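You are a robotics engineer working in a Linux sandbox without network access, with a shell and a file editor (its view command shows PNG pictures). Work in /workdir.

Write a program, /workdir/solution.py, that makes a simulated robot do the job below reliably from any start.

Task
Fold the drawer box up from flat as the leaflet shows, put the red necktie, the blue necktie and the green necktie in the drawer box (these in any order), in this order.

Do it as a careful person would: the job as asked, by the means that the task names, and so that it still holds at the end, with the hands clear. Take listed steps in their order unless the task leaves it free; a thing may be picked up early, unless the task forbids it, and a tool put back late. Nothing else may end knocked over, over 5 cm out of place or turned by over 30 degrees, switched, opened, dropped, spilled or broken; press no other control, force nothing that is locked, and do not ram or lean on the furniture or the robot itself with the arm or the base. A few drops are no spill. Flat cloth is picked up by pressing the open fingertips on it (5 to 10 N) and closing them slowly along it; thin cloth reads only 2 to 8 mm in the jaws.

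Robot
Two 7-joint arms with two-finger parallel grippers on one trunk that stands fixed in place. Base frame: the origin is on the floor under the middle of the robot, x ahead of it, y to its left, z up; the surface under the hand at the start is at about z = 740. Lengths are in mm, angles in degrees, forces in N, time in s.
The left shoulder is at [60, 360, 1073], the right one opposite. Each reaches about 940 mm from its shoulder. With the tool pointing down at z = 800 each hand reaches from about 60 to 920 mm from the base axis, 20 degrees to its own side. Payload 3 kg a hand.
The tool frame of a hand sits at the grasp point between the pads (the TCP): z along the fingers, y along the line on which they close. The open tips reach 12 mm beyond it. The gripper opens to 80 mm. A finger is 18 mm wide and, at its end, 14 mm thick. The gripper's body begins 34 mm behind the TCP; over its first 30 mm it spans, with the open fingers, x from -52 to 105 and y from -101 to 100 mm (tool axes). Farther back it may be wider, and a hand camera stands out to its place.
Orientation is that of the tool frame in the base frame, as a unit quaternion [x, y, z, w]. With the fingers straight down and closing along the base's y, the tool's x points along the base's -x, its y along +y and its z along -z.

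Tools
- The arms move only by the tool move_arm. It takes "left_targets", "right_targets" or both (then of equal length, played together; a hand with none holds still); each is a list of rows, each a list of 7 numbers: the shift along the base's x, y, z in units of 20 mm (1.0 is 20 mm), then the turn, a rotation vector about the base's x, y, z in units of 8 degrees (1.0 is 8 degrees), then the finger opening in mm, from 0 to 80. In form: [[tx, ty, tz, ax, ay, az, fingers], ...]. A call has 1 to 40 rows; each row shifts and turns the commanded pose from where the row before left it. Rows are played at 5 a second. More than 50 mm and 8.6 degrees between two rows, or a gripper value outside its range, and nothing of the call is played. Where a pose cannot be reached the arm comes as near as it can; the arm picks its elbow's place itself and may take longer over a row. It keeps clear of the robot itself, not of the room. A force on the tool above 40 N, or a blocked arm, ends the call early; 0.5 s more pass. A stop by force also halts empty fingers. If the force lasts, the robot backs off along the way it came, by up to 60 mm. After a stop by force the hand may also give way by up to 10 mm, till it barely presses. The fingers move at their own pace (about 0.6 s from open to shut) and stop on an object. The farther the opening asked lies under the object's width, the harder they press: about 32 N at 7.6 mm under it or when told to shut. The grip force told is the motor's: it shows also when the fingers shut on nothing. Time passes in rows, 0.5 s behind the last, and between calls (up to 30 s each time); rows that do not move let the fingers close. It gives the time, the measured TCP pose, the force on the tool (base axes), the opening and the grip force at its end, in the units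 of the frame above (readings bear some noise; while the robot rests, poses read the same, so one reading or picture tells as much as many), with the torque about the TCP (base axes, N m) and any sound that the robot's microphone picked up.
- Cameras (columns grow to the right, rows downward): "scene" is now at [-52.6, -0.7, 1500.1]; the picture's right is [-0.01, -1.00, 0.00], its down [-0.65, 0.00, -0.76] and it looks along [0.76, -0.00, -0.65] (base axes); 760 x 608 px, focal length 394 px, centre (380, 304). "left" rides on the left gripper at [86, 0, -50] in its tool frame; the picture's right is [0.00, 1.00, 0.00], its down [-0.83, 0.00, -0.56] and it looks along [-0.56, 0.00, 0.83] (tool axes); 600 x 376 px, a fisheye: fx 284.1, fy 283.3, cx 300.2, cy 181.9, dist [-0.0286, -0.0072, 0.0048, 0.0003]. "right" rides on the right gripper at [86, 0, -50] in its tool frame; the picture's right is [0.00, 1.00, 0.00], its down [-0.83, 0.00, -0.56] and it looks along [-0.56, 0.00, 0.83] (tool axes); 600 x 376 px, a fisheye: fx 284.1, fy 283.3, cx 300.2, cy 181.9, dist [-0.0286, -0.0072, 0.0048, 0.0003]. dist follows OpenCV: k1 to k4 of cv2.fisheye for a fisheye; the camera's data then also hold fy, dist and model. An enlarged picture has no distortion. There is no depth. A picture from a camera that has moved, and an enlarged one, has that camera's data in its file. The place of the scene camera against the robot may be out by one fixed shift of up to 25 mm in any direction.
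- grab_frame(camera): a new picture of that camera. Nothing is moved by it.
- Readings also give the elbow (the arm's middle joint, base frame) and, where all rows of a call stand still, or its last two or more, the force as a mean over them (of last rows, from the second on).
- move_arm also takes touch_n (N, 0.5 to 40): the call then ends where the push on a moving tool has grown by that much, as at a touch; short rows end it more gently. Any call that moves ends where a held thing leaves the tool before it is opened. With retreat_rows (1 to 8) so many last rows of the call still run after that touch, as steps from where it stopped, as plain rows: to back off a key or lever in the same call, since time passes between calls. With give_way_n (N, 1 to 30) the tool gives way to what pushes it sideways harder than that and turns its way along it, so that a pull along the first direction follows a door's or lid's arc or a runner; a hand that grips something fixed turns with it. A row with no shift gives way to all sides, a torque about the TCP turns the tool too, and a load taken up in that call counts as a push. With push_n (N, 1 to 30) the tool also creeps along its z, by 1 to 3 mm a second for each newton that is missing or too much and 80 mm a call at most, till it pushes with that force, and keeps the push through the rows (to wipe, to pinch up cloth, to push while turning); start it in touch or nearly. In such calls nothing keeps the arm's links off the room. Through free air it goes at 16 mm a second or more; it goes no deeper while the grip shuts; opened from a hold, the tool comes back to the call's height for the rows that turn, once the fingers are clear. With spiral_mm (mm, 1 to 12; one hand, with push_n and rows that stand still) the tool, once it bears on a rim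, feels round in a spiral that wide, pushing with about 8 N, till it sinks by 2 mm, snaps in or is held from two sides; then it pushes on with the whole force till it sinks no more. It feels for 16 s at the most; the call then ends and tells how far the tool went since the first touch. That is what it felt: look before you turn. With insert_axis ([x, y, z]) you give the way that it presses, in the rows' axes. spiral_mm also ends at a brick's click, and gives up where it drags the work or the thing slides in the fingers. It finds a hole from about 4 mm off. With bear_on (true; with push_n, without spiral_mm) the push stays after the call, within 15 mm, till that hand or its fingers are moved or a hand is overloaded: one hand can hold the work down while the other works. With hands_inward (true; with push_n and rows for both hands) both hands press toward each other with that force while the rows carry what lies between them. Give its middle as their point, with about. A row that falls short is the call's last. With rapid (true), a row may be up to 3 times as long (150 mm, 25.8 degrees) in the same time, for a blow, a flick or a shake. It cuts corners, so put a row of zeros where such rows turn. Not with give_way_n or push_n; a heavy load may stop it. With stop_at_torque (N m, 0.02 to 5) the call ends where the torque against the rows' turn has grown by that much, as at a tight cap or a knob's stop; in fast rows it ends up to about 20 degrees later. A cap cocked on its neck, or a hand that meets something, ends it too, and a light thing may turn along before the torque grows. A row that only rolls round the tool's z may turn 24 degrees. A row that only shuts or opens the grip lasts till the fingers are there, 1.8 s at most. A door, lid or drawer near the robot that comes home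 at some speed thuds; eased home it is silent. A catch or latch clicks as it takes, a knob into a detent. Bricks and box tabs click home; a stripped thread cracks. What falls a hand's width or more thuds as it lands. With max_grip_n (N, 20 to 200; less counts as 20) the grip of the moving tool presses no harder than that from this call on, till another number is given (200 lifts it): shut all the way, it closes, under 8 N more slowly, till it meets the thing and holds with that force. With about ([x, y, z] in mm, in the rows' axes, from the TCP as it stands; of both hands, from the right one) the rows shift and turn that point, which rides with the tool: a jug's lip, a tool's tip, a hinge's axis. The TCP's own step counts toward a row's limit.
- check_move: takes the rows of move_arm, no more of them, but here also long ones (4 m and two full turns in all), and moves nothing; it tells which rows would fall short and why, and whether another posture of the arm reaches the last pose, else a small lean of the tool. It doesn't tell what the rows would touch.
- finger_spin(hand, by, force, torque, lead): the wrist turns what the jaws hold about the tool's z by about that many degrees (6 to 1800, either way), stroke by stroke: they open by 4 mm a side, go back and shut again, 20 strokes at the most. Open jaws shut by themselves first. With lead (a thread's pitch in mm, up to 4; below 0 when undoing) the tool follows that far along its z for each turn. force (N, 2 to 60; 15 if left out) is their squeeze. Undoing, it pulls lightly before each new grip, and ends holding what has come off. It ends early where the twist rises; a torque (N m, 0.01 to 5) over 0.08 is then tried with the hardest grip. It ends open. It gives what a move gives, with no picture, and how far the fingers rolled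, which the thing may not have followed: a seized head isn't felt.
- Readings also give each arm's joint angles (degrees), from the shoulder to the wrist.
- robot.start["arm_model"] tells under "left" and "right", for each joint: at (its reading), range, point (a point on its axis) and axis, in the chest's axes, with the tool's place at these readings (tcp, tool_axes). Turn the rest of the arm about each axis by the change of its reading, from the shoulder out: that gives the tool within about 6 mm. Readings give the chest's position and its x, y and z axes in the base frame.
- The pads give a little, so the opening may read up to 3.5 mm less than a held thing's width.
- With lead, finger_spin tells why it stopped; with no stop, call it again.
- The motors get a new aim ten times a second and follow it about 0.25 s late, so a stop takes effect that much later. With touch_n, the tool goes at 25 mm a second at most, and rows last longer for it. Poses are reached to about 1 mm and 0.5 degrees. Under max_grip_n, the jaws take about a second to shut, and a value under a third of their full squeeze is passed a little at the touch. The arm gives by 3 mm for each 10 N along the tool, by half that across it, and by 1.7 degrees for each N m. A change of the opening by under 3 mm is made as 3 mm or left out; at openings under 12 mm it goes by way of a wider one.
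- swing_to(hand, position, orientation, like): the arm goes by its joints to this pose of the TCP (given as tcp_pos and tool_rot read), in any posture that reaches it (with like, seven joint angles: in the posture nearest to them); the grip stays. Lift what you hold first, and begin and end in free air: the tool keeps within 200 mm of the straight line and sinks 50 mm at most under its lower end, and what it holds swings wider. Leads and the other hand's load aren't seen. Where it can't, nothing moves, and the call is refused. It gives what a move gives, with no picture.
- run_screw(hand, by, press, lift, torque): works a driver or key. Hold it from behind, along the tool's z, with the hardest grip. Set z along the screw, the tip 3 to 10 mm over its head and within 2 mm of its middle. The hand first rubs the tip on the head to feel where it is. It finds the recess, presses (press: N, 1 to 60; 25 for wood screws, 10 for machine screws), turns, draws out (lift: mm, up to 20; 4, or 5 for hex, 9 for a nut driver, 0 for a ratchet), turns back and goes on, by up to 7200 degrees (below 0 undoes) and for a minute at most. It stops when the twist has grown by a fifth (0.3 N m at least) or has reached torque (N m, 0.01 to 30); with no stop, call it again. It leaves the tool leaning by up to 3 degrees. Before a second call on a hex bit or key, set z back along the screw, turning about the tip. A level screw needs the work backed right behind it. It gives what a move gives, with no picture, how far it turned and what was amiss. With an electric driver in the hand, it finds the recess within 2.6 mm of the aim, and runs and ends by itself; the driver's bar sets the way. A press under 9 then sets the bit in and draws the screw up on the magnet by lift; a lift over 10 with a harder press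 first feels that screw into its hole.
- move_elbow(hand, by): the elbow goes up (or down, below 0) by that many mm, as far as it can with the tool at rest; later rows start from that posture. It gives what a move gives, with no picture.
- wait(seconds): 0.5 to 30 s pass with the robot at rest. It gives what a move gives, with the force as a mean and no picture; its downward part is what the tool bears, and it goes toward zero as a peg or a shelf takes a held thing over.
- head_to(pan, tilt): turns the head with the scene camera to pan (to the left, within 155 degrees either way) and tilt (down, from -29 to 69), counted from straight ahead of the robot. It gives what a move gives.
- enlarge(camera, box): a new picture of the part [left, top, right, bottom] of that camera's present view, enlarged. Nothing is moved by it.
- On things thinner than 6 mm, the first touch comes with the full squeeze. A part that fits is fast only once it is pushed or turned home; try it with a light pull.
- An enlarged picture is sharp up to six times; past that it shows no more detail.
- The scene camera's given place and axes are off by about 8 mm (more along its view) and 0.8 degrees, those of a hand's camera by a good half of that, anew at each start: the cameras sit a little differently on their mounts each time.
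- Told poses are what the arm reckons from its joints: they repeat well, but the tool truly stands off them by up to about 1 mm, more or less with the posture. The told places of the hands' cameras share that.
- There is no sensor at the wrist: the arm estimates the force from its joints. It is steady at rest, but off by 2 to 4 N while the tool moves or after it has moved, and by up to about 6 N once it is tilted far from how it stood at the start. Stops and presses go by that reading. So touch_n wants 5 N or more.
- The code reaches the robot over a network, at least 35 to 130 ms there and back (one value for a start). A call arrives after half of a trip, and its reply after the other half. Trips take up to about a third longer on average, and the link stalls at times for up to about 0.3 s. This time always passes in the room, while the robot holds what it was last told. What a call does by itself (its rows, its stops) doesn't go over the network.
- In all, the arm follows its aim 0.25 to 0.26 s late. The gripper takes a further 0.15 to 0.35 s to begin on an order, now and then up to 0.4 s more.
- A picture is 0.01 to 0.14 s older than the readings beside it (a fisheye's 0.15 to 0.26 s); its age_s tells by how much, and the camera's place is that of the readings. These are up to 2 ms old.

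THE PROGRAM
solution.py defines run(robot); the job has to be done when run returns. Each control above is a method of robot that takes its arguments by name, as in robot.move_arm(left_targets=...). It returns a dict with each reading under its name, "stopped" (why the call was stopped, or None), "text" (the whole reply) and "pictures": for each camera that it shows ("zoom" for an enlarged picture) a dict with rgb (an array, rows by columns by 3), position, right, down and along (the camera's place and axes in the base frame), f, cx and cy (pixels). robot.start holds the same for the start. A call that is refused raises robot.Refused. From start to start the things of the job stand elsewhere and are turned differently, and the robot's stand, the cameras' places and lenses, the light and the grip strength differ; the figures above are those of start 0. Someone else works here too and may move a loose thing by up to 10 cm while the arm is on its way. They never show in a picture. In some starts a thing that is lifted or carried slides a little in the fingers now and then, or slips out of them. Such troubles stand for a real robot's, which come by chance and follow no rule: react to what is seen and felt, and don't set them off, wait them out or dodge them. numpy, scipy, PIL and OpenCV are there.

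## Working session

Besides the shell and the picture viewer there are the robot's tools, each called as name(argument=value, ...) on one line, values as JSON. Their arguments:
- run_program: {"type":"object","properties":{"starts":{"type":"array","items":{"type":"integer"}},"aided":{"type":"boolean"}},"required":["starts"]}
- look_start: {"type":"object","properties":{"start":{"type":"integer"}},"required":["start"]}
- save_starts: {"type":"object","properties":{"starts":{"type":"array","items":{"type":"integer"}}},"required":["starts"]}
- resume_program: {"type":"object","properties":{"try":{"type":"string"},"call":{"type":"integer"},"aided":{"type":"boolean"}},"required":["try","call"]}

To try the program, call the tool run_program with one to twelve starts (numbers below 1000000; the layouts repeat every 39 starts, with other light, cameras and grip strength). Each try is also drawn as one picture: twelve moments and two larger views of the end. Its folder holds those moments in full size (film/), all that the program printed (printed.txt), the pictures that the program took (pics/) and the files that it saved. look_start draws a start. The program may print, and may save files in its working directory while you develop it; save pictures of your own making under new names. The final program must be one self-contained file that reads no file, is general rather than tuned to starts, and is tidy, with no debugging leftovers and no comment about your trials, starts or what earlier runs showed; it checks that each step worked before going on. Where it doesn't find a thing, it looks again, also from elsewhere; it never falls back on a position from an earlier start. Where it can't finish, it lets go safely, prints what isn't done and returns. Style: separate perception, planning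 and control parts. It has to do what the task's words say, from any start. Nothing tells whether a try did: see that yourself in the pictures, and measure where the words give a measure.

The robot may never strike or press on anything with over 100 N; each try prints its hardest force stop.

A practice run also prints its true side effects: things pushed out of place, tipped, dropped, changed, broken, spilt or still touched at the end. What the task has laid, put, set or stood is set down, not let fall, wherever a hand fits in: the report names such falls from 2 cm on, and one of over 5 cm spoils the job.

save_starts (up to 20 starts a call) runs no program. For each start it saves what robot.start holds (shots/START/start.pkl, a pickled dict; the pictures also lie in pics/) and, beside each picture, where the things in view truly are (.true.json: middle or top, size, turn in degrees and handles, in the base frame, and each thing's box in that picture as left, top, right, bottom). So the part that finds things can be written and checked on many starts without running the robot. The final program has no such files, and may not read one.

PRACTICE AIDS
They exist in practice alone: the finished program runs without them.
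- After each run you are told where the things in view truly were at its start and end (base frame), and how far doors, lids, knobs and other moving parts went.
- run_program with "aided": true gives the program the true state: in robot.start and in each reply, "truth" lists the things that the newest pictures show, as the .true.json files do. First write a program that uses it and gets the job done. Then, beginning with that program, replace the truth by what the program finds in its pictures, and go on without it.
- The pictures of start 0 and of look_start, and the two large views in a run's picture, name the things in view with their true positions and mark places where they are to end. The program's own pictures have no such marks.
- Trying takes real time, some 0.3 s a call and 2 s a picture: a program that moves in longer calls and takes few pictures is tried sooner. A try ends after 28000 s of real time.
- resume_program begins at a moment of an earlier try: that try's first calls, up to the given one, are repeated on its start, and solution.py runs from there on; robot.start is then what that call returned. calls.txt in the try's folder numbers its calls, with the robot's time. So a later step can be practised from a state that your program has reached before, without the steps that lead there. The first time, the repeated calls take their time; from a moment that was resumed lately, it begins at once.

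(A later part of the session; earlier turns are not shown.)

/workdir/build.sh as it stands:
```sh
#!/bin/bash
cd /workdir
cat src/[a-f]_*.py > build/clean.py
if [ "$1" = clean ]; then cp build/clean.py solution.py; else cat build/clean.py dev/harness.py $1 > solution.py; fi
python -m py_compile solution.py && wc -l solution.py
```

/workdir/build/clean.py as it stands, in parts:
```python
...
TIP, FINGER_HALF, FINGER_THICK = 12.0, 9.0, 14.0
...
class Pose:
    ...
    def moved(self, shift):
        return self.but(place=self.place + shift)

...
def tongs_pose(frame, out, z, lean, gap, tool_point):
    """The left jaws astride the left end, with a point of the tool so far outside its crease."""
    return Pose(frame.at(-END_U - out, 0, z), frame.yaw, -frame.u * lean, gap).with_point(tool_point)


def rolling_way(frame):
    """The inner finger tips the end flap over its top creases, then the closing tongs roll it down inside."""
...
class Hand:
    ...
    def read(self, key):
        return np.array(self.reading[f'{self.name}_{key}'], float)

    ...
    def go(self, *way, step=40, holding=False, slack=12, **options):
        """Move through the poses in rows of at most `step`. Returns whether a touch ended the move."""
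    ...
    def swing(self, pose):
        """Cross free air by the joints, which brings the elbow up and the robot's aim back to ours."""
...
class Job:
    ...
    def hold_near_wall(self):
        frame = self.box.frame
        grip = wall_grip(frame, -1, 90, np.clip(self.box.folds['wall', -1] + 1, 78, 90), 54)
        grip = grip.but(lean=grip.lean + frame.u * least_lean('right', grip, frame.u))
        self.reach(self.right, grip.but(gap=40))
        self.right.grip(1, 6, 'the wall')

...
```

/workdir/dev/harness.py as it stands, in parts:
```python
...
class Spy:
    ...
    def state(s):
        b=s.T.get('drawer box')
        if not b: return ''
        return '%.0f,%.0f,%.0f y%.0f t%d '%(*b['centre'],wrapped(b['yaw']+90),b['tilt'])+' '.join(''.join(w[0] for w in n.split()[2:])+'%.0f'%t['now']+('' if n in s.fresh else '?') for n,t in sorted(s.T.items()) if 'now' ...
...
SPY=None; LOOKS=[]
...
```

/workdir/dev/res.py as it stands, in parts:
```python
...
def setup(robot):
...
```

```bash
cd /workdir; cat runs/050_start16/printed.txt | cut -c1-250; grep -nE "LOOK|PLAN|reaches|out of reach|short|stopped" runs/050_start16/log.txt | cut -c1-330 | head -70
```

```text
fold a long wall up: the right hand fell short
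fold a long wall up: the right hand fell short
lock an end wall: stopped in row 27 (left hand): the force on the tool passed its limit at 44 N (the readings are from after the stop); the commanded pose is now the measured one
lock an end wall: the left hand fell short
lock an end wall: the left hand fell short
lock an end wall: the left hand fell short
lock an end wall: the left hand fell short
Stopped: could not lock an end wall. Not done: lock both end walls, put the neckties in the box
END 410 878.4 473,338,741 y-180 t0 bw90 fw90 lbe90? lfe90? liw89? low90? lwt90? rbe88 rfe87 riw-2 row51 rwt73 [[582.0, -170.0, 776.0], [538.0, -90.0, 776.0], [493.0, -9.0, 776.0]]
20:PLAN edge_spot 456 342 room 270
32:LOOK0 #28 [46] 481.0,350.1 y-0.6  sup1.00 err -1.0,-0.9,0.4 | 482,351,741 y-1 t0 
33:PLAN edge_spot 456 342 room 270
45:LOOK1 #38 [60] 455.0,350.1 y-0.0  sup0.94 err -1.0,-0.9,-0.0 | 456,351,742 y0 t0 
54:#46 [72] reaches:817<<genexpr>:1032<fold_near_wall:1032 right hand would fall short: row 1, 2 (row 1: the arm would meet the other arm; short by 92.0 mm and 0.0 degrees; another posture of the arm reaches t | 456,351,741 y0 t0   
55:#47 [72] reaches:817<<genexpr>:1032<fold_near_wall:1032 every row is in reach | 456,351,741 y0 t0   
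61:#53 [98] fold_near_wall:1041 r [329.5 271.9 846.3] F[-1.2  1.9  0. ] g0.0 q3=4 oF16 | 460,352,741 y1 t0 fw76  row 2 (row 2: the arm would meet the other arm; short by 4.0 mm and 0.0 degrees)
68:#60 [106] shift:857<let_go:925<let_go:946 r [325.4 271.9 850.6] F[0.  2.4 1.9] g14.0 q3=4 oF1 | 459,352,741 y1 t0 fw76  row 1 (row 1: the arm would meet the other arm; short by 6.0 mm and 0.0 degrees)
72:LOOK2 #63 [112] 459.0,350.6 y0.5 w-77 sup1.00 err 0.0,-1.4,-0.5 | 459,352,741 y1 t0 fw76
73:PLAN edge_spot 456 342 room 270
74:PLAN turning_spot 445 330 room 283
86:LOOK3 #73 [137] 455.2,340.7 y180.1 w-77 sup0.95 err -0.8,-1.3,0.1 | 456,342,741 y-180 t0 fw76
95:#81 [150] reaches:817<<genexpr>:1032<fold_near_wall:1032 every row is in reach | 456,342,741 y-180 t0 fw76  
101:#87 [176] fold_near_wall:1041 r [332.7 251.9 844.5] F[-0.8  1.6  0.8] g20.0 q3=4 oF17 | 468,341,741 y-175 t0 bw68 fw76  row 2 (row 2: the arm would meet the other arm; short by 6.0 mm and 0.0 degrees)
108:#94 [184] shift:857<let_go:925<let_go:946 r [328.3 252.8 849. ] F[-1.6  0.8  2.2] g34.1 q3=4 oF1 | 467,341,741 y-175 t0 bw67 fw76  row 1 (row 1: the arm would meet the other arm; short by 8.0 mm and 0.0 degrees)
112:LOOK4 #97 [189] 467.4,339.7 y5.2 w-67 w+77 sup1.00 err 0.4,-1.3,0.2 | 467,341,741 y-175 t0 bw67 fw76
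124:LOOK5 #107 [208] 477.0,343.1 y0.7 w-68 w+77 sup0.99 err 0.0,-0.9,-0.3 | 477,344,741 y-179 t0 bw67 fw76
136:LOOK6 #117 [226] 486.9,341.7 y0.3 w-56 w+83 sup0.85 err 5.9,-1.3,0.3 | 481,343,741 y-180 t0 bw61 fw75
148:LOOK7 #127 [246] 460.6,341.4 y0.3 w-58 w+82 sup0.86 err 3.6,-0.6,0.3 | 457,342,741 y-180 t0 bw61 fw76
157:#135 [259] reaches:817<<genexpr>:1032<fold_near_wall:1032 every row is in reach | 457,342,741 y-180 t0 bw61 fw76  
169:LOOK8 #146 [293] 457.8,341.0 y0.7 w-78 w+77 sup1.00 err -0.2,-1.0,-0.3 | 458,342,741 y-179 t0 bw80 fw76
170:PLAN work_spot 480 340 room 248
182:LOOK9 #156 [313] 479.2,340.0 y0.4 w-78 w+77 sup1.00 err 0.2,-1.0,0.4 | 479,341,741 y-180 t0 bw80 fw76
215:LOOK10 #187 [394] 479.0,340.0 y0.5 w-77 w+77 e--84 e-+86 sup0.99 err -0.0,-1.0,-0.5 | 479,341,742 y-179 t0 bw78 fw76 rbe86 rfe86
216:PLAN turning_spot 445 330 room 283
228:LOOK11 #197 [420] 479.3,338.8 y180.0 w-81 w+76 e--84 e-+86 sup0.99 err 0.3,-1.2,0.0 | 479,340,741 y0 t0 bw80 fw75 rbe85? rfe85?
261:LOOK12 #228 [500] 478.4,339.1 y0.6 w-77 w+82 e--84 e-+84 e+-86 e++84 sup0.98 err -0.6,-1.9,-0.4 | 479,341,742 y1 t0 bw81 fw77 lbe85 lfe86 rbe85? rfe85?
282:LOOK13 #247 [549] 479.1,339.8 y0.6 w-75 w+81 e--84 e-+84 e+-86 e++84 o-49 sup0.97 err 0.1,-1.2,-0.4 | 479,341,741 y1 t0 bw80 fw77 lbe85 lfe86 low50 rbe85? rfe85?
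320:LOOK14 #283 [617] 479.6,339.5 y1.0 w-89 w+89 e--90 e-+90 e+-86 e++84 o-90 r-90 i-90 sup0.98 err 0.6,-0.5,0.0 | 479,340,741 y1 t0 bw87 fw88 lbe90 lfe90 liw89 low90 lwt90 rbe86? rfe86?
321:PLAN turning_spot 445 330 room 283
333:LOOK15 #293 [643] 477.4,338.3 y180.0 w-89 w+89 e--90 e-+90 e+-86 e++84 o-90 r-90 i-90 sup0.98 err -1.6,-0.7,-0.0 | 479,339,741 y-180 t0 bw88 fw90 lbe90? lfe90? liw89? low90? lwt90? rbe85 rfe86
354:LOOK16 #312 [690] 476.5,337.3 y-0.2 w-89 w+89 e--84 e-+86 e+-90 e++90 o-50 o+90 r+90 i+90 sup0.99 err -1.5,-0.7,-0.2 | 478,338,741 y-180 t0 bw90 fw90 lbe90? lfe90? liw89? low90? lwt90? rbe87 rfe87 row49
364:#321 [716] roll_left_end:1185 l [479.6 455.1 798.9] F[ 0.1 -2.1  2.5] g27.0 q3=-7 oF2 | 478,337,742 y-180 t0 bw90 fw90? lbe90 lfe90 liw89 low90 lwt90 rbe90 rfe90 riw39 row89 rwt98 stopped in row 27 (left hand): the force on the tool passed its limit at 44 N (the reading 
376:LOOK17 #332 [732] 476.5,336.9 y-0.6 w-89 w+89 e--90 e-+90 e+-90 e++90 o-52 o+90 r-75 r+90 i-65 i+90 sup0.98 err -1.5,-1.1,-0.6 | 478,338,741 y-180 t0 bw90 fw90 lbe90? lfe90? liw89? low90? lwt90? rbe87 rfe87 riw18 row51 rwt56
397:LOOK18 #351 [768] 475.2,337.0 y-0.5 w-89 w+89 e--90 e-+90 e+-90 e++90 o-50 o+90 r-53 r+90 i-23 i+90 sup0.95 err -0.8,-1.0,-0.5 | 476,338,741 y-180 t0 bw90 fw90 lbe90? lfe90? liw89? low90? lwt90? rbe88 rfe87 riw5 row51 rwt64
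418:LOOK19 #370 [804] 474.0,337.0 y-0.5 w-89 w+89 e--90 e-+90 e+-90 e++90 o-50 o+90 r-53 r+90 i-25 i+90 sup0.95 err -1.0,-1.0,-0.5 | 475,338,741 y-180 t0 bw90 fw90 lbe90? lfe90? liw89? low90? lwt90? rbe88 rfe87 riw-2 row51 rwt70
439:LOOK20 #389 [840] 472.9,336.8 y-0.5 w-89 w+89 e--90 e-+90 e+-90 e++90 o-51 o+90 r-53 r+90 i-23 i+90 sup0.94 err -1.1,-1.2,-0.5 | 474,338,741 y-180 t0 bw90 fw90 lbe90? lfe90? liw89? low90? lwt90? rbe88 rfe87 riw-2 row51 rwt71
460:LOOK21 #408 [876] 471.6,336.7 y-0.3 w-89 w+89 e--90 e-+90 e+-90 e++90 o-54 o+90 r-57 r+90 i-22 i+90 sup0.92 err -1.4,-1.3,-0.3 | 473,338,741 y-180 t0 bw90 fw90 lbe90? lfe90? liw89? low90? lwt90? rbe88 rfe87 riw-2 row51 rwt73
```

```bash
cd /workdir; sed -n '296,320p;355,397p' runs/050_start16/log.txt | cut -c1-420; grep -h "roll_left_end:118[45]" runs/050_start{31,21,35}/log.txt | cut -c1-200
```

```text
#260 [582] insist:1177<roll_left_end:1187 l [478.1 458.5 781.5] F[-1.4  0.1 11.3] g25.2 q3=-22 oF16 | 480,341,741 y1 t0 bw85? fw86 lbe90 lfe90 liw62 low90 lwt98 rbe88 rfe88  
#261 [584] insist:1177<roll_left_end:1190 l [478.  459.6 781.5] F[0.6 5.1 2.2] g20.0 q3=-4 oF15 | 480,340,742 y1 t0 bw85? fw87 lbe90 lfe90 liw74 low90 lwt89 rbe88 rfe88  
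#262 [585] insist:1177<roll_left_end:1190 l [478.2 462.5 782.3] F[1.1 3.7 2.1] g17.4 q3=6 oF16 | 480,340,741 y1 t0 bw85? fw87 lbe90 lfe90 liw79 low89 lwt86 rbe88 rfe88  
#263 [586] insist:1177<roll_left_end:1190 l [478.3 461.1 782.7] F[ 1.4 -0.4  5.6] g17.9 q3=-3 oF16 | 480,340,741 y1 t0 bw85? fw87 lbe90 lfe90 liw81 low90 lwt85 rbe88 rfe88  
#264 [588] insist:1177<roll_left_end:1190 l [478.4 460.1 783.3] F[-2.3 -0.3 12. ] g20.3 q3=-20 oF15 | 480,340,741 y1 t0 bw85? fw87 lbe90 lfe90 liw85 low90 lwt81 rbe88 rfe88  
#265 [590] insist:1177<roll_left_end:1190 l [478.3 461.4 782.8] F[0.4 4.2 6.9] g15.3 q3=-4 oF15 | 480,340,741 y1 t0 bw85? fw87 lbe90 lfe90 liw95 low90 lwt75 rbe88 rfe88  
#266 [591] insist:1177<roll_left_end:1190 l [478.3 464.2 783.2] F[2.5 3.8 4. ] g12.5 q3=6 oF15 | 480,340,741 y1 t0 bw85? fw87 lbe90 lfe90 liw102 low90 lwt72 rbe88 rfe88  
#267 [593] insist:1177<roll_left_end:1190 l [478.3 463.4 783. ] F[-0.1 -3.3  8.2] g12.2 q3=-3 oF16 | 480,340,741 y1 t0 bw85? fw87 lbe90 lfe90 liw104 low90 lwt70 rbe88 rfe88  
#268 [595] insist:1177<roll_left_end:1190 l [478.1 463.8 782.7] F[-1.3  0.3  7.8] g11.4 q3=-21 oF16 | 480,339,741 y1 t0 bw85? fw88 lbe90 lfe90 liw108 low90 lwt72 rbe88 rfe89  
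#269 [596] insist:1177<roll_left_end:1190 l [478.1 464.2 781.9] F[ 0.9 -2.3  4.4] g9.4 q3=-3 oF16 | 480,339,741 y1 t0 bw85? fw88 lbe90 lfe90 liw108 low90 lwt72 rbe88 rfe89  
#270 [598] insist:1177<roll_left_end:1190 l [478.  464.4 781.8] F[ 1.1 -4.3  3. ] g10.7 q3=7 oF16 | 480,339,741 y1 t0 bw85? fw88 lbe90 lfe90 liw109 low90 lwt71 rbe88 rfe89  
#271 [599] insist:1177<roll_left_end:1190 l [477.9 464.7 781.3] F[-0.4  0.7  3.3] g9.6 q3=-3 oF16 | 480,340,741 y1 t0 bw87 fw88? lbe90 lfe90 liw101 low90 lwt79 rbe88 rfe88  
#272 [601] insist:1177<roll_left_end:1190 l [477.8 463.9 781.1] F[ 1.1 -1.7  6.3] g11.2 q3=-19 oF16 | 480,340,741 y1 t0 bw87 fw88? lbe90 lfe90 liw100 low90 lwt80 rbe88 rfe88  click, click
#273 [603] roll_left_end:1193 l [477.6 464.4 780.6] F[ 0.3 -2.  -0.5] g23.9 q3=-2 oF16 | 479,340,741 y1 t0 bw87 fw88? lbe90 lfe90 liw99 low90 lwt80 rbe88 rfe88  
#274 [604] shift:857<roll_left_end:1194 l [477.5 464.  774.4] F[-0.1 -0.4  1. ] g23.9 q3=-2 oF16 | 479,340,742 y1 t0 bw87? fw88 lbe90 lfe90 liw99 low90 lwt80 rbe88 rfe88  
#275 [606] press:869<roll_left_end:1195 l [478.3 464.  773.1] F[-1.8 -1.4  5.7] g23.9 q3=-2 oF16 | 479,340,741 y1 t0 bw87 fw88? lbe90 lfe90 liw98 low90 lwt81 rbe88 rfe88  
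#276 [608] press:870<roll_left_end:1195 l [478.3 463.9 772. ] F[-5.6 -3.5 23.2] g23.9 q3=-2 oF15 | 479,340,741 y1 t0 bw87 fw88? lbe90 lfe90 liw89 low90 lwt90 rbe88 rfe88  
#277 [609] shift:857<lift_off:886<roll_left_end:1196 l [477.8 464.4 823.3] F[ 0.2 -0.7  0.5] g23.9 q3=-4 oF17 | 479,340,741 y1 t0 bw87? fw88 lbe90 lfe90 liw89 low90 lwt90 rbe87 rfe88  
#278 [610] shift:857<lift_off:886<roll_left_end:1200 r [480.3 213.9 836.5] F[-0.1  2.   0.3] g49.9 q3=3 oF2 | 479,340,741 y1 t0 bw87 fw88? lbe90 lfe90 liw89 low90 lwt90 rbe86 rfe86  
#279 [610] rise:891<swing:895<rest:918<rest:940 r [480.1 214.2 875.8] F[-0.7 -0.5  1.3] g49.9 q3=3 oF1 | 479,340,741 y1 t0 bw87 fw88 lbe90 lfe90 liw89 low90 lwt90 rbe86 rfe86  
#280 [613] swing:897<rest:918<rest:940 r [ 399.9 -450.5  999.6] F[-1.2  0.4  0.4] g49.9 q3=0 oF2 | 479,340,741 y1 t0 bw87 fw88 lbe90 lfe90 liw89 low90 lwt90 rbe86 rfe86  
#281 [614] rise:891<swing:895<rest:918<rest:941 l [477.4 464.3 874.4] F[ 0.3 -1.2  0. ] g23.9 q3=-5 oF2 | 479,340,741 y1 t0 bw87 fw88 lbe90 lfe90 liw89 low90 lwt90 rbe86 rfe86  
#282 [617] swing:897<rest:918<rest:941 l [ 343.   643.3 1000.3] F[ 0.8 -1.4  0.5] g23.9 q3=-1 oF2 | 479,340,741 y1 t0 bw87 fw88 lbe90 lfe90 liw89 low90 lwt90 rbe86? rfe86?  
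#283 [617] enlarge:464<zoom:461<locate:495<locate:1380<look:952 | 479,340,741 y1 t0 bw87 fw88 lbe90 lfe90 liw89 low90 lwt90 rbe86? rfe86?  
LOOK14 #283 [617] 479.6,339.5 y1.0 w-89 w+89 e--90 e-+90 e+-86 e++84 o-90 r-90 i-90 sup0.98 err 0.6,-0.5,0.0 | 479,340,741 y1 t0 bw87 fw88 lbe90 lfe90 liw89 low90 lwt90 rbe86? rfe86?
#313 [694] swing:897<hover:909<reach:961 r [404.8 248.3 874.9] F[0.3 0.  0.6] g39.8 q3=2 oF1 | 478,338,741 y-180 t0 bw90 fw90 lbe90 lfe90 liw89 low90 lwt90 rbe87 rfe87 row49  
#314 [694] enlarge:464<new_teal:471<nt:1408<check_unmoved:966 | 478,338,741 y-180 t0 bw90 fw90 lbe90 lfe90 liw89 low90 lwt90 rbe87 rfe87 row49  
NEWTEAL 0
#315 [696] descend:913<reach:963 r [404.4 247.3 829.9] F[0.3 0.3 0.2] g39.8 q3=2 oF1 | 478,338,741 y-180 t0 bw90 fw90 lbe90 lfe90 liw89 low90 lwt90 rbe87 rfe87 row49  
#316 [697] descend:914<reach:963 r [404.4 247.2 795.9] F[-1.   1.   0.4] g39.8 q3=2 oF1 | 478,338,741 y-180 t0 bw90 fw90 lbe90 lfe90 liw89 low90 lwt90 rbe87 rfe87 row49  
#317 [700] jaws:860<grip:863<hold_near_wall:1132 r [404.7 247.6 795.9] F[-2.1 -0.2  0.6] g2.9 q3=2 oF1 | 477,338,742 y-180 t0 bw90 fw90 lbe90 lfe90 liw89 low90 lwt90 rbe87 rfe87 row49  
#318 [702] swing:897<roll_left_end:1181 l [477.7 645.4 897.8] F[ 0.4 -1.2  1.6] g9.6 q3=1 oF2 | 477,338,742 y-180 t0 bw90 fw90 lbe90 lfe90 liw89 low90 lwt90 rbe87 rfe87? row49  
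#319 [703] roll_left_end:1182 l [476.8 595.6 798.9] F[ 1.  -0.8  1.2] g60.1 q3=3 oF2 | 477,338,742 y-180 t0 bw90 fw90? lbe90 lfe90 liw89 low90 lwt90 rbe87 rfe87 row49  
#320 [710] roll_left_end:1184 l [477.4 457.2 820.3] F[0.7 3.2 1.9] g59.8 q3=10 oF2 | 478,336,742 y179 t0 bw90 fw90? lbe90 lfe90 liw89 low90 lwt90 rbe90 rfe90 riw13 row90 rwt43  
#321 [716] roll_left_end:1185 l [479.6 455.1 798.9] F[ 0.1 -2.1  2.5] g27.0 q3=-7 oF2 | 478,337,742 y-180 t0 bw90 fw90? lbe90 lfe90 liw89 low90 lwt90 rbe90 rfe90 riw39 row89 rwt98 stopped in row 27 (left hand): the force on the tool passed its limit at 44 N (the reading 
#322 [717] let_go:922<let_go:946 | 478,338,742 y179 t0 bw90 fw90? lbe90 lfe90 liw89 low90 lwt90 rbe90 rfe90 riw39 row89 rwt98  
#323 [719] jaws:860<let_go:924<let_go:946 l [478.3 455.1 798.7] F[-0.3 -1.1  3.9] g41.1 q3=-7 oF3 | 478,338,742 y-180 t0 bw90 fw90? lbe90 lfe90 liw89 low90 lwt90 rbe90 rfe90 riw30 row88 rwt98  
#324 [720] shift:857<let_go:925<let_go:946 l [478.3 454.6 843.5] F[ 0.4 -1.7  1.3] g40.8 q3=-9 oF2 | 478,338,742 y-180 t0 bw90 fw90? lbe90 lfe90 liw89 low90 lwt90 rbe88 rfe88 riw21 row66 rwt69  
#325 [721] rise:891<let_go:926<let_go:946 l [478.  454.7 874.2] F[ 0.1 -1.4  0.1] g40.8 q3=-10 oF3 | 478,338,742 y-180 t0 bw90 fw90? lbe90 lfe90 liw89 low90 lwt90 rbe87 rfe87 riw18 row51 rwt56  
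#326 [722] let_go:922<let_go:946 | 478,338,742 y-180 t0 bw90 fw90? lbe90 lfe90 liw89 low90 lwt90 rbe87 rfe87 riw18 row51 rwt56  
#327 [724] jaws:860<let_go:924<let_go:946 r [405.2 248.2 795.5] F[-0.6  0.1  1.8] g16.9 q3=2 oF1 | 478,338,741 y-180 t0 bw90 fw90? lbe90 lfe90 liw89 low90 lwt90 rbe87 rfe87 riw18 row51 rwt56  
#328 [726] shift:857<let_go:925<let_go:946 r [405.3 247.9 840.4] F[-1.6 -0.1 -0.3] g16.9 q3=2 oF1 | 478,338,741 y-180 t0 bw90 fw90? lbe90 lfe90 liw89 low90 lwt90 rbe87 rfe87 riw18 row51 rwt56  
#329 [726] rise:891<let_go:926<let_go:946 r [405.1 247.6 874.5] F[-0.9 -0.7  0.6] g16.9 q3=3 oF1 | 478,338,741 y-180 t0 bw90 fw90? lbe90 lfe90 liw89 low90 lwt90 rbe87 rfe87 riw18 row51 rwt56  
#330 [729] swing:897<rest:918<rest:940 r [ 399.5 -449.9 1000.2] F[-2.   0.9  1.2] g16.9 q3=1 oF2 | 478,338,741 y-180 t0 bw90 fw90 lbe90 lfe90? liw89 low90 lwt90 rbe87 rfe87 riw18 row51 rwt56  
#331 [732] swing:897<rest:918<rest:941 l [343.1 642.3 999.3] F[ 0.8 -1.   0.7] g40.8 q3=-1 oF2 | 478,338,741 y-180 t0 bw90 fw90 lbe90? lfe90? liw89? low90? lwt90? rbe87 rfe87 riw18 row51 rwt56  
#332 [732] enlarge:464<zoom:461<locate:495<locate:1380<look:952 | 478,338,741 y-180 t0 bw90 fw90 lbe90? lfe90? liw89? low90? lwt90? rbe87 rfe87 riw18 row51 rwt56  
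LOOK17 #332 [732] 476.5,336.9 y-0.6 w-89 w+89 e--90 e-+90 e+-90 e++90 o-52 o+90 r-75 r+90 i-65 i+90 sup0.98 err -1.5,-1.1,-0.6 | 478,338,741 y-180 t0 bw90 fw90 lbe90? lfe90? liw89? low90? lwt90? rbe87 rfe87 riw18 row51 rwt56
#333 [736] swing:897<hover:909<reach:961 r [403.9 247.3 874.4] F[0.7 1.6 1.2] g16.9 q3=2 oF2 | 478,338,741 y-180 t0 bw90 fw90 lbe90 lfe90 liw89 low90 lwt90 rbe87 rfe87 riw18 row51 rwt56?  
#334 [736] enlarge:464<new_teal:471<nt:1408<check_unmoved:966 | 478,338,741 y-180 t0 bw90 fw90 lbe90 lfe90 liw89 low90 lwt90 rbe87 rfe87 riw18 row51 rwt56?  
NEWTEAL 0
#335 [738] descend:913<reach:963 r [404.3 247.8 830.5] F[-1.4  1.7  0.9] g39.8 q3=2 oF2 | 478,338,741 y-180 t0 bw90 fw90 lbe90 lfe90 liw89 low90 lwt90 rbe87 rfe87 riw18 row51 rwt56?  
#336 [740] descend:914<reach:963 r [404.1 247.6 796. ] F[-0.5  0.   1.1] g39.8 q3=2 oF2 | 478,338,741 y-180 t0 bw90 fw90 lbe90 lfe90 liw89 low90 lwt90 rbe87 rfe87 riw18 row51 rwt56?  
#337 [742] jaws:860<grip:863<hold_near_wall:1132 r [404.2 247.6 795.9] F[-0.6 -0.2  0.9] g2.9 q3=2 oF2 | 477,338,742 y-180 t0 bw90 fw90 lbe90 lfe90 liw89 low90 lwt90 rbe87 rfe87 riw18 row51 rwt56?  
#338 [745] swing:897<roll_left_end:1181 l [478.9 644.9 897.2] F[ 0.5 -1.   0.6] g40.8 q3=-1 oF1 | 477,338,742 y-180 t0 bw90 fw90 lbe90 lfe90 liw89 low90 lwt90 rbe88 rfe87? riw18 row51 rwt56  
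#339 [746] roll_left_end:1182 l [479.2 594.8 799. ] F[ 0.2 -0.4  1.2] g59.8 q3=1 oF1 | 476,338,742 y-180 t0 bw90 fw90? lbe90 lfe90 liw89 low90 lwt90 rbe88 rfe87 riw18 row51 rwt56  
#340 [753] roll_left_end:1184 l [480.9 468.3 832.3] F[-3.7 17.8 31.7] g59.0 q3=7 oF8 | 477,334,742 y179 t0 bw90 fw90? lbe90 lfe90 liw89 low90 lwt90 rbe88 rfe88 riw4 row57 rwt106  
#341 [754] let_go:922<let_go:946 | 477,334,742 y179 t0 bw90 fw90? lbe90 lfe90 liw89 low90 lwt90 rbe88 rfe88 riw4 row57 rwt106  
#342 [756] jaws:860<let_go:924<let_go:946 l [481.2 469.2 831.7] F[-2.3 18.7 29.2] g72.8 q3=7 oF11 | 477,334,742 y179 t0 bw90 fw90? lbe90 lfe90 liw89 low90 lwt90 rbe87 rfe87 riw-4 row49 rwt116  
#343 [757] shift:857<let_go:925<let_go:946 l [478.9 486.3 853.7] F[ 0.8 -1.6  0. ] g73.3 q3=6 oF2 | 476,338,742 y-180 t0 bw90 fw90? lbe90 lfe90 liw89 low90 lwt90 rbe88 rfe87 riw5 row51 rwt64  
#344 [758] rise:891<let_go:926<let_go:946 l [478.7 486.1 862. ] F[ 0.7 -1.1  0. ] g73.3 q3=6 oF1 | 476,338,742 y-180 t0 bw90 fw90? lbe90 lfe90 liw89 low90 lwt90 rbe88 rfe87 riw5 row51 rwt64  
#345 [759] let_go:922<let_go:946 | 476,338,742 y-180 t0 bw90 fw90? lbe90 lfe90 liw89 low90 lwt90 rbe88 rfe87 riw5 row51 rwt64  
#346 [761] jaws:860<let_go:924<let_go:946 r [404.  247.7 795.8] F[0.2 0.5 1.6] g16.9 q3=2 oF2 | 476,338,741 y-180 t0 bw90 fw90? lbe90 lfe90 liw89 low90 lwt90 rbe88 rfe87 riw5 row51 rwt64  
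#347 [762] shift:857<let_go:925<let_go:946 r [403.9 247.2 840.6] F[0.2 0.9 0.5] g16.9 q3=1 oF2 | 476,338,741 y-180 t0 bw90 fw90? lbe90 lfe90 liw89 low90 lwt90 rbe88 rfe87 riw5 row51 rwt64  
#348 [763] rise:891<let_go:926<let_go:946 r [404.  247.7 874.9] F[-0.6  0.5 -0.5] g16.9 q3=2 oF2 | 476,338,741 y-180 t0 bw90 fw90? lbe90 lfe90 liw89 low90 lwt90 rbe88 rfe87 riw5 row51 rwt64  
#349 [766] swing:897<rest:918<rest:940 r [ 400.  -450.1 1000.4] F[-0.2  1.6  1. ] g16.9 q3=1 oF1 | 476,338,741 y-180 t0 bw90 fw90 lbe90? lfe90? liw89 low90? lwt90 rbe88 rfe87 riw5 row51 rwt64  
#350 [768] swing:897<rest:918<rest:941 l [ 343.   642.9 1000.2] F[-0.1 -1.1  0.2] g73.3 q3=-2 oF3 | 476,338,741 y-180 t0 bw90 fw90 lbe90? lfe90? liw89? low90? lwt90? rbe88 rfe87 riw5 row51 rwt64  
#351 [768] enlarge:464<zoom:461<locate:495<locate:1380<look:952 | 476,338,741 y-180 t0 bw90 fw90 lbe90? lfe90? liw89? low90? lwt90? rbe88 rfe87 riw5 row51 rwt64  
LOOK18 #351 [768] 475.2,337.0 y-0.5 w-89 w+89 e--90 e-+90 e+-90 e++90 o-50 o+90 r-53 r+90 i-23 i+90 sup0.95 err -0.8,-1.0,-0.5 | 476,338,741 y-180 t0 bw90 fw90 lbe90? lfe90? liw89? low90? lwt90? rbe88 rfe87 riw5 row51 rwt64
#207 [474] roll_left_end:1184 l [498.2 358.9 820.4] F[-0.7  1.8  0. ] g59.8 q3=12 oF16 | 499,240,742 y0 t0 bw86? fw87 lbe90 lfe90 liw12 low90 lwt45 rbe90 rfe90  
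#208 [480] roll_left_end:1185 l [498.7 356.3 784. ] F[ 1.4 -1.3 -0.2] g26.7 q3=-7 oF16 | 499,240,741 y0 t0 bw86? fw87 lbe90 lfe90 liw53 low90 lwt99 rbe89 rfe89 stopped in row 27 (left hand): the held 
#209 [481] roll_left_end:1185 l [499.3 357.2 782.5] F[-0.8 -3.   1.9] g26.2 q3=-7 oF16 | 499,240,741 y0 t0 bw86 fw87? lbe90 lfe90 liw55 low90 lwt99 rbe89 rfe89  
#267 [601] roll_left_end:1184 l [499.2 357.7 820.5] F[-1.6  3.1  0.7] g59.6 q3=13 oF3 | 499,237,741 y179 t0 bw90 fw90? lbe90 lfe90 liw89 low90 lwt90 rbe90 rfe90 riw13 row90 rwt43  
#268 [608] roll_left_end:1185 l [499.6 354.9 784.6] F[-1.  -0.6  0.4] g26.9 q3=-7 oF1 | 498,239,742 y-180 t0 bw90 fw90? lbe90 lfe90 liw89 low90 lwt90 rbe90 rfe90 riw53 row90 rwt99 stopped in row 26 (l
#269 [609] roll_left_end:1185 l [498.5 356.6 781.8] F[-1.1 -3.1  1.3] g26.7 q3=-6 oF1 | 498,239,742 y-180 t0 bw90 fw90? lbe90 lfe90 liw89 low90 lwt90 rbe90 rfe90 riw55 row90 rwt99  
#200 [469] roll_left_end:1184 l [499.2 317.1 820.5] F[0.  2.1 0.9] g59.5 q3=12 oF15 | 498,198,742 y0 t0 bw85 fw86? lbe90 lfe90 liw12 low90 lwt46 rbe90 rfe90  
#201 [476] roll_left_end:1185 l [498.8 315.5 783.2] F[ 1.5 -1.9  0.9] g26.5 q3=-8 oF16 | 498,197,741 y0 t0 bw86 fw86? lbe90 lfe90 liw56 low89 lwt98 rbe89 rfe89  
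#260 [602] roll_left_end:1184 l [497.7 313.9 820.6] F[-0.1  3.1  1.1] g59.8 q3=13 oF3 | 496,194,742 y179 t0 bw90 fw90? lbe90 lfe90 liw89 low90 lwt90 rbe90 rfe90 riw13 row90 rwt43  
#261 [608] roll_left_end:1185 l [497.7 312.  783.3] F[0.6 0.5 3.7] g25.8 q3=-7 oF0 | 495,195,742 y-180 t0 bw90 fw90? lbe90 lfe90 liw89 low90 lwt90 rbe90 rfe90 riw54 row90 rwt99  
#217 [488] roll_left_end:1184 l [493.8 332.1 820.9] F[-1.1  2.8  2.6] g60.5 q3=14 oF16 | 496,212,742 y0 t0 bw83? fw84 lbe101 lfe105 liw12 low92 lwt42 rbe90 rfe88  
#218 [495] roll_left_end:1185 l [493.8 329.7 783.5] F[0.9 0.1 2. ] g25.7 q3=-6 oF16 | 496,212,742 y0 t0 bw83? fw85 lbe90 lfe90 liw65 low89 lwt90 rbe88 rfe86 stopped in row 27 (left hand): the held thi
#219 [496] roll_left_end:1185 l [494.2 330.4 782.5] F[-1.4 -1.5  4.8] g25.4 q3=-6 oF16 | 496,212,741 y0 t0 bw83? fw85 lbe90 lfe90 liw66 low89 lwt91 rbe88 rfe86  
#273 [613] roll_left_end:1184 l [494.5 332.6 820.3] F[-1.3  2.4  3.6] g59.7 q3=12 oF3 | 493,211,741 y179 t0 bw90 fw90? lbe90 lfe90 liw90 low90 lwt90 rbe90 rfe90 riw13 row90 rwt42  
#274 [618] roll_left_end:1185 l [495.5 327.5 792.3] F[-0.2  0.7  2. ] g32.4 q3=-8 oF2 | 493,213,742 y179 t0 bw90 fw90? lbe90 lfe90 liw90 low90 lwt90 rbe90 rfe90 riw40 row89 rwt98 stopped in row 21 (le
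#275 [621] roll_left_end:1185 l [495.4 331.9 782.9] F[-0.2 -0.5  4.2] g26.9 q3=-7 oF2 | 493,213,742 y179 t0 bw90 fw90? lbe90 lfe90 liw90 low90 lwt90 rbe90 rfe90 riw57 row89 rwt98  
```

```bash
cd /workdir; grep -h "roll_left_end:1185" runs/050_start*/log.txt runs/049_start*/log.txt| grep -o "stopped in row.*" | cut -c1-70 | sort | uniq -c; cat > dev/x3.py <<'E'
STAGES=((50, 38, 58), (48, 31, 56), (46, 24, 54), (43, 17, 52), (40, 10, 50), (37, 4, 47), (33, 0, 43), (30, 0, 38), (28, 0, 33), (27, 0, 29), (27, 0, 26))
def run(robot):
    job=setup(robot); print(SPY.state())
    left,right=job.left,job.right
    job.hold_near_wall(); frame=job.box.frame
    approach, tip_over, roll = rolling_way(frame)
    left.swing(approach[0].moved(Z * 30)); left.go(*approach); left.go(*tip_over, step=8)
    for z,lean,gap in STAGES:
        p=tongs_pose(frame, 3.5, z, lean, gap, [0, gap / 2, TIP])
        try: left.go(p,p,step=3)
        except Blocked as e: print(e)
        print((z,lean,gap),left.read('ft_force'),left.gap,left.read('finger_force'),left.read('tcp_pos')-p.place,SPY.state()[-35:])
    robot.head_to(pan=140,tilt=0)
E
dev/res.py 050_start16 312 dev/x3.py
```

```text
      2 stopped in row 21 (left hand): the held thing left the tool; the comma
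      1 stopped in row 24 (left hand): the held thing left the tool; the comma
      1 stopped in row 26 (left hand): the held thing left the tool; the comma
      1 stopped in row 27 (left hand): the force on the tool passed its limit 
      5 stopped in row 27 (left hand): the held thing left the tool; the comma
1442 solution.py
box of call 312 (476.49666932104947, 337.30160057885746, -0.21846560083627117)
```

resume_program(try="050_start16", call=312, aided=true)

```text
start 16: the program ran to its end; ended at 728 s after 23 calls; force stops 0; side effects: tie box back is still touched; tie box right side is still touched; tie box right inner is still touched; picture: runs/052_start16/film.png
truly, at the start (base frame, mm): drawer box middle [559.0, 384.0, 741.0], turned -92.0 degrees; necktie middle [582.0, -170.0, 776.0], turned 119.0 degrees; drawer box inside top [563.0, 383.0, 743.0], turned -92.0 degrees; necktie middle [538.0, -90.0, 776.0], turned -171.0 degrees; necktie middle [493.0, -9.0, 776.0], turned -101.0 degrees; necktie board middle [538.0, -90.0, 744.0], turned 29.0 degrees; drawer box front wall middle [456.0, 387.0, 741.0], turned to 0.0 degrees (shut 90.0, open 0.0); drawer box right front ear middle [452.0, 230.0, 741.0], turned to 0.0 degrees (shut 90.0, open 0.0); drawer box right inner wall middle [551.0, 155.0, 741.0], turned to 0.0 degrees (shut 90.0, open 0.0); drawer box left front ear middle [463.0, 544.0, 741.0], turned to 0.0 degrees (shut 90.0, open 0.0); drawer box right outer wall middle [554.0, 224.0, 741.0], turned to 0.0 degrees (shut 90.0, open 0.0); drawer box right wall top middle [553.0, 189.0, 741.0], turned to 0.0 degrees (shut 90.0, open 0.0); drawer box left outer wall middle [565.0, 543.0, 741.0], turned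 to 0.0 degrees (shut 90.0, open 0.0); drawer box back wall middle [662.0, 380.0, 741.0], turned to 0.0 degrees (shut 90.0, open 0.0); drawer box left wall top middle [566.0, 578.0, 741.0], turned to 0.0 degrees (shut 90.0, open 0.0); drawer box right back ear middle [656.0, 223.0, 741.0], turned to 0.0 degrees (shut 90.0, open 0.0)
truly, at the end (base frame, mm): drawer box middle [476.0, 339.0, 742.0], turned 90.0 degrees; necktie middle [582.0, -170.0, 776.0], turned 119.0 degrees; drawer box inside top [472.0, 339.0, 743.0], turned 90.0 degrees; necktie middle [538.0, -90.0, 776.0], turned -171.0 degrees; necktie middle [493.0, -9.0, 776.0], turned -101.0 degrees; drawer box right inner wall middle [476.0, 448.0, 775.0], turned to 57.2 degrees (shut 90.0, open 0.0); drawer box right outer wall middle [476.0, 467.0, 773.0], turned to 89.9 degrees (shut 90.0, open 0.0); drawer box right wall top middle [476.0, 464.0, 804.0], turned to 98.8 degrees (shut 90.0, open 0.0); drawer box right front ear middle [515.0, 464.0, 772.0], turned to 89.6 degrees (shut 90.0, open 0.0); drawer box right back ear middle [436.0, 464.0, 772.0], turned to 89.6 degrees (shut 90.0, open 0.0); drawer box left back ear middle [437.0, 214.0, 772.0], turned to 89.6 degrees (shut 90.0, open 0.0); drawer box left wall top middle [477.0, 214.0, 805.0], turned to 90.4 degrees (shut 90.0, open 0.0); drawer box left inner wall middle [477.0, 218.0, 773.0], turned to 88.9 degrees (shut 90.0, open 0.0); drawer box left outer wall middle [477.0, 211.0, 773.0], turned to 89.6 degrees (shut 90.0, open 0.0); drawer box back wall middle [405.0, 339.0, 773.0], turned to 90.0 degrees (shut 90.0, open 0.0); drawer box left front ear middle [516.0, 214.0, 772.0], turned to 89.6 degrees (shut 90.0, open 0.0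)
truly, parts that move: drawer box front wall turns from 90 (shut) to 0 (open) degrees: 0 at the start, 0 to 129.6 on the way, 89.9 at the end; drawer box right front ear turns from 90 (shut) to 0 (open) degrees: 0 at the start, -0.2 to 144.7 on the way, 89.6 at the end; drawer box right inner wall turns from 90 (shut) to 0 (open) degrees: 0 at the start, 0 to 57.2 on the way, 57.2 at the end; drawer box left front ear turns from 90 (shut) to 0 (open) degrees: 0 at the start, -0.1 to 144.8 on the way, 89.6 at the end; drawer box right outer wall turns from 90 (shut) to 0 (open) degrees: 0 at the start, -0.2 to 90.4 on the way, 89.9 at the end; drawer box right wall top turns from 90 (shut) to 0 (open) degrees: 0 at the start, -0.2 to 99.8 on the way, 98.8 at the end; drawer box left outer wall turns from 90 (shut) to 0 (open) degrees: 0 at the start, -0.6 to 91.3 on the way, 89.6 at the end; drawer box back wall turns from 90 (shut) to 0 (open) degrees: 0 at the start, 0 to 135.6 on the way, 90 at the end
478,338,741 y-180 t0 bw90 fw90 rbe87 rfe87 row49
(50, 38, 58) [0.4 2.  2.6] 56.9 0.6 [0.3 0.5 1.2] lwt90 rbe90 rfe90 riw12 row90 rwt53
(48, 31, 56) [-0.7  0.4  3.2] 56.7 0.0 [0.6 0.6 0.8] lwt90 rbe90 rfe90 riw12 row90 rwt65
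(46, 24, 54) [ 0.8 -1.2  4.7] 54.1 0.4 [0.  0.1 0.8] lwt90 rbe90 rfe90 riw11 row90 rwt77
(43, 17, 52) [ 0.9 -0.9  3.3] 51.0 0.2 [ 0.9 -0.1  0.6] lwt90 rbe90 rfe90 riw11 row90 rwt90
(40, 10, 50) [0.  0.2 4.5] 51.0 0.1 [0.7 0.4 0.4] lwt90 rbe90 rfe90 riw12 row90 rwt99
(37, 4, 47) [ 1.2 -0.4  4.2] 47.1 0.3 [1.  0.8 0.7] wt90 rbe90 rfe90 riw24 row90 rwt100
(33, 0, 43) [-0.2 -1.7  5. ] 43.2 0.6 [1.  0.1 0.5] wt90 rbe90 rfe90 riw34 row90 rwt100
(30, 0, 38) [-0.4 -3.2  2.1] 38.5 0.7 [0.6 0.  0.1] wt90 rbe90 rfe90 riw41 row90 rwt100
(28, 0, 33) [-0.8 -3.5  3.2] 32.8 1.4 [0.4 0.2 0.5] wt90 rbe90 rfe90 riw48 row90 rwt100
(27, 0, 29) [-1.  -3.3  1.6] 29.1 1.4 [ 0.   0.  -0.4] lwt90 rbe90 rfe90 riw54 row90 rwt99
(27, 0, 26) [-0.6 -4.7  0.6] 26.5 1.8 [-0.2 -0.2 -0.9] lwt90 rbe90 rfe90 riw57 row90 rwt99
```

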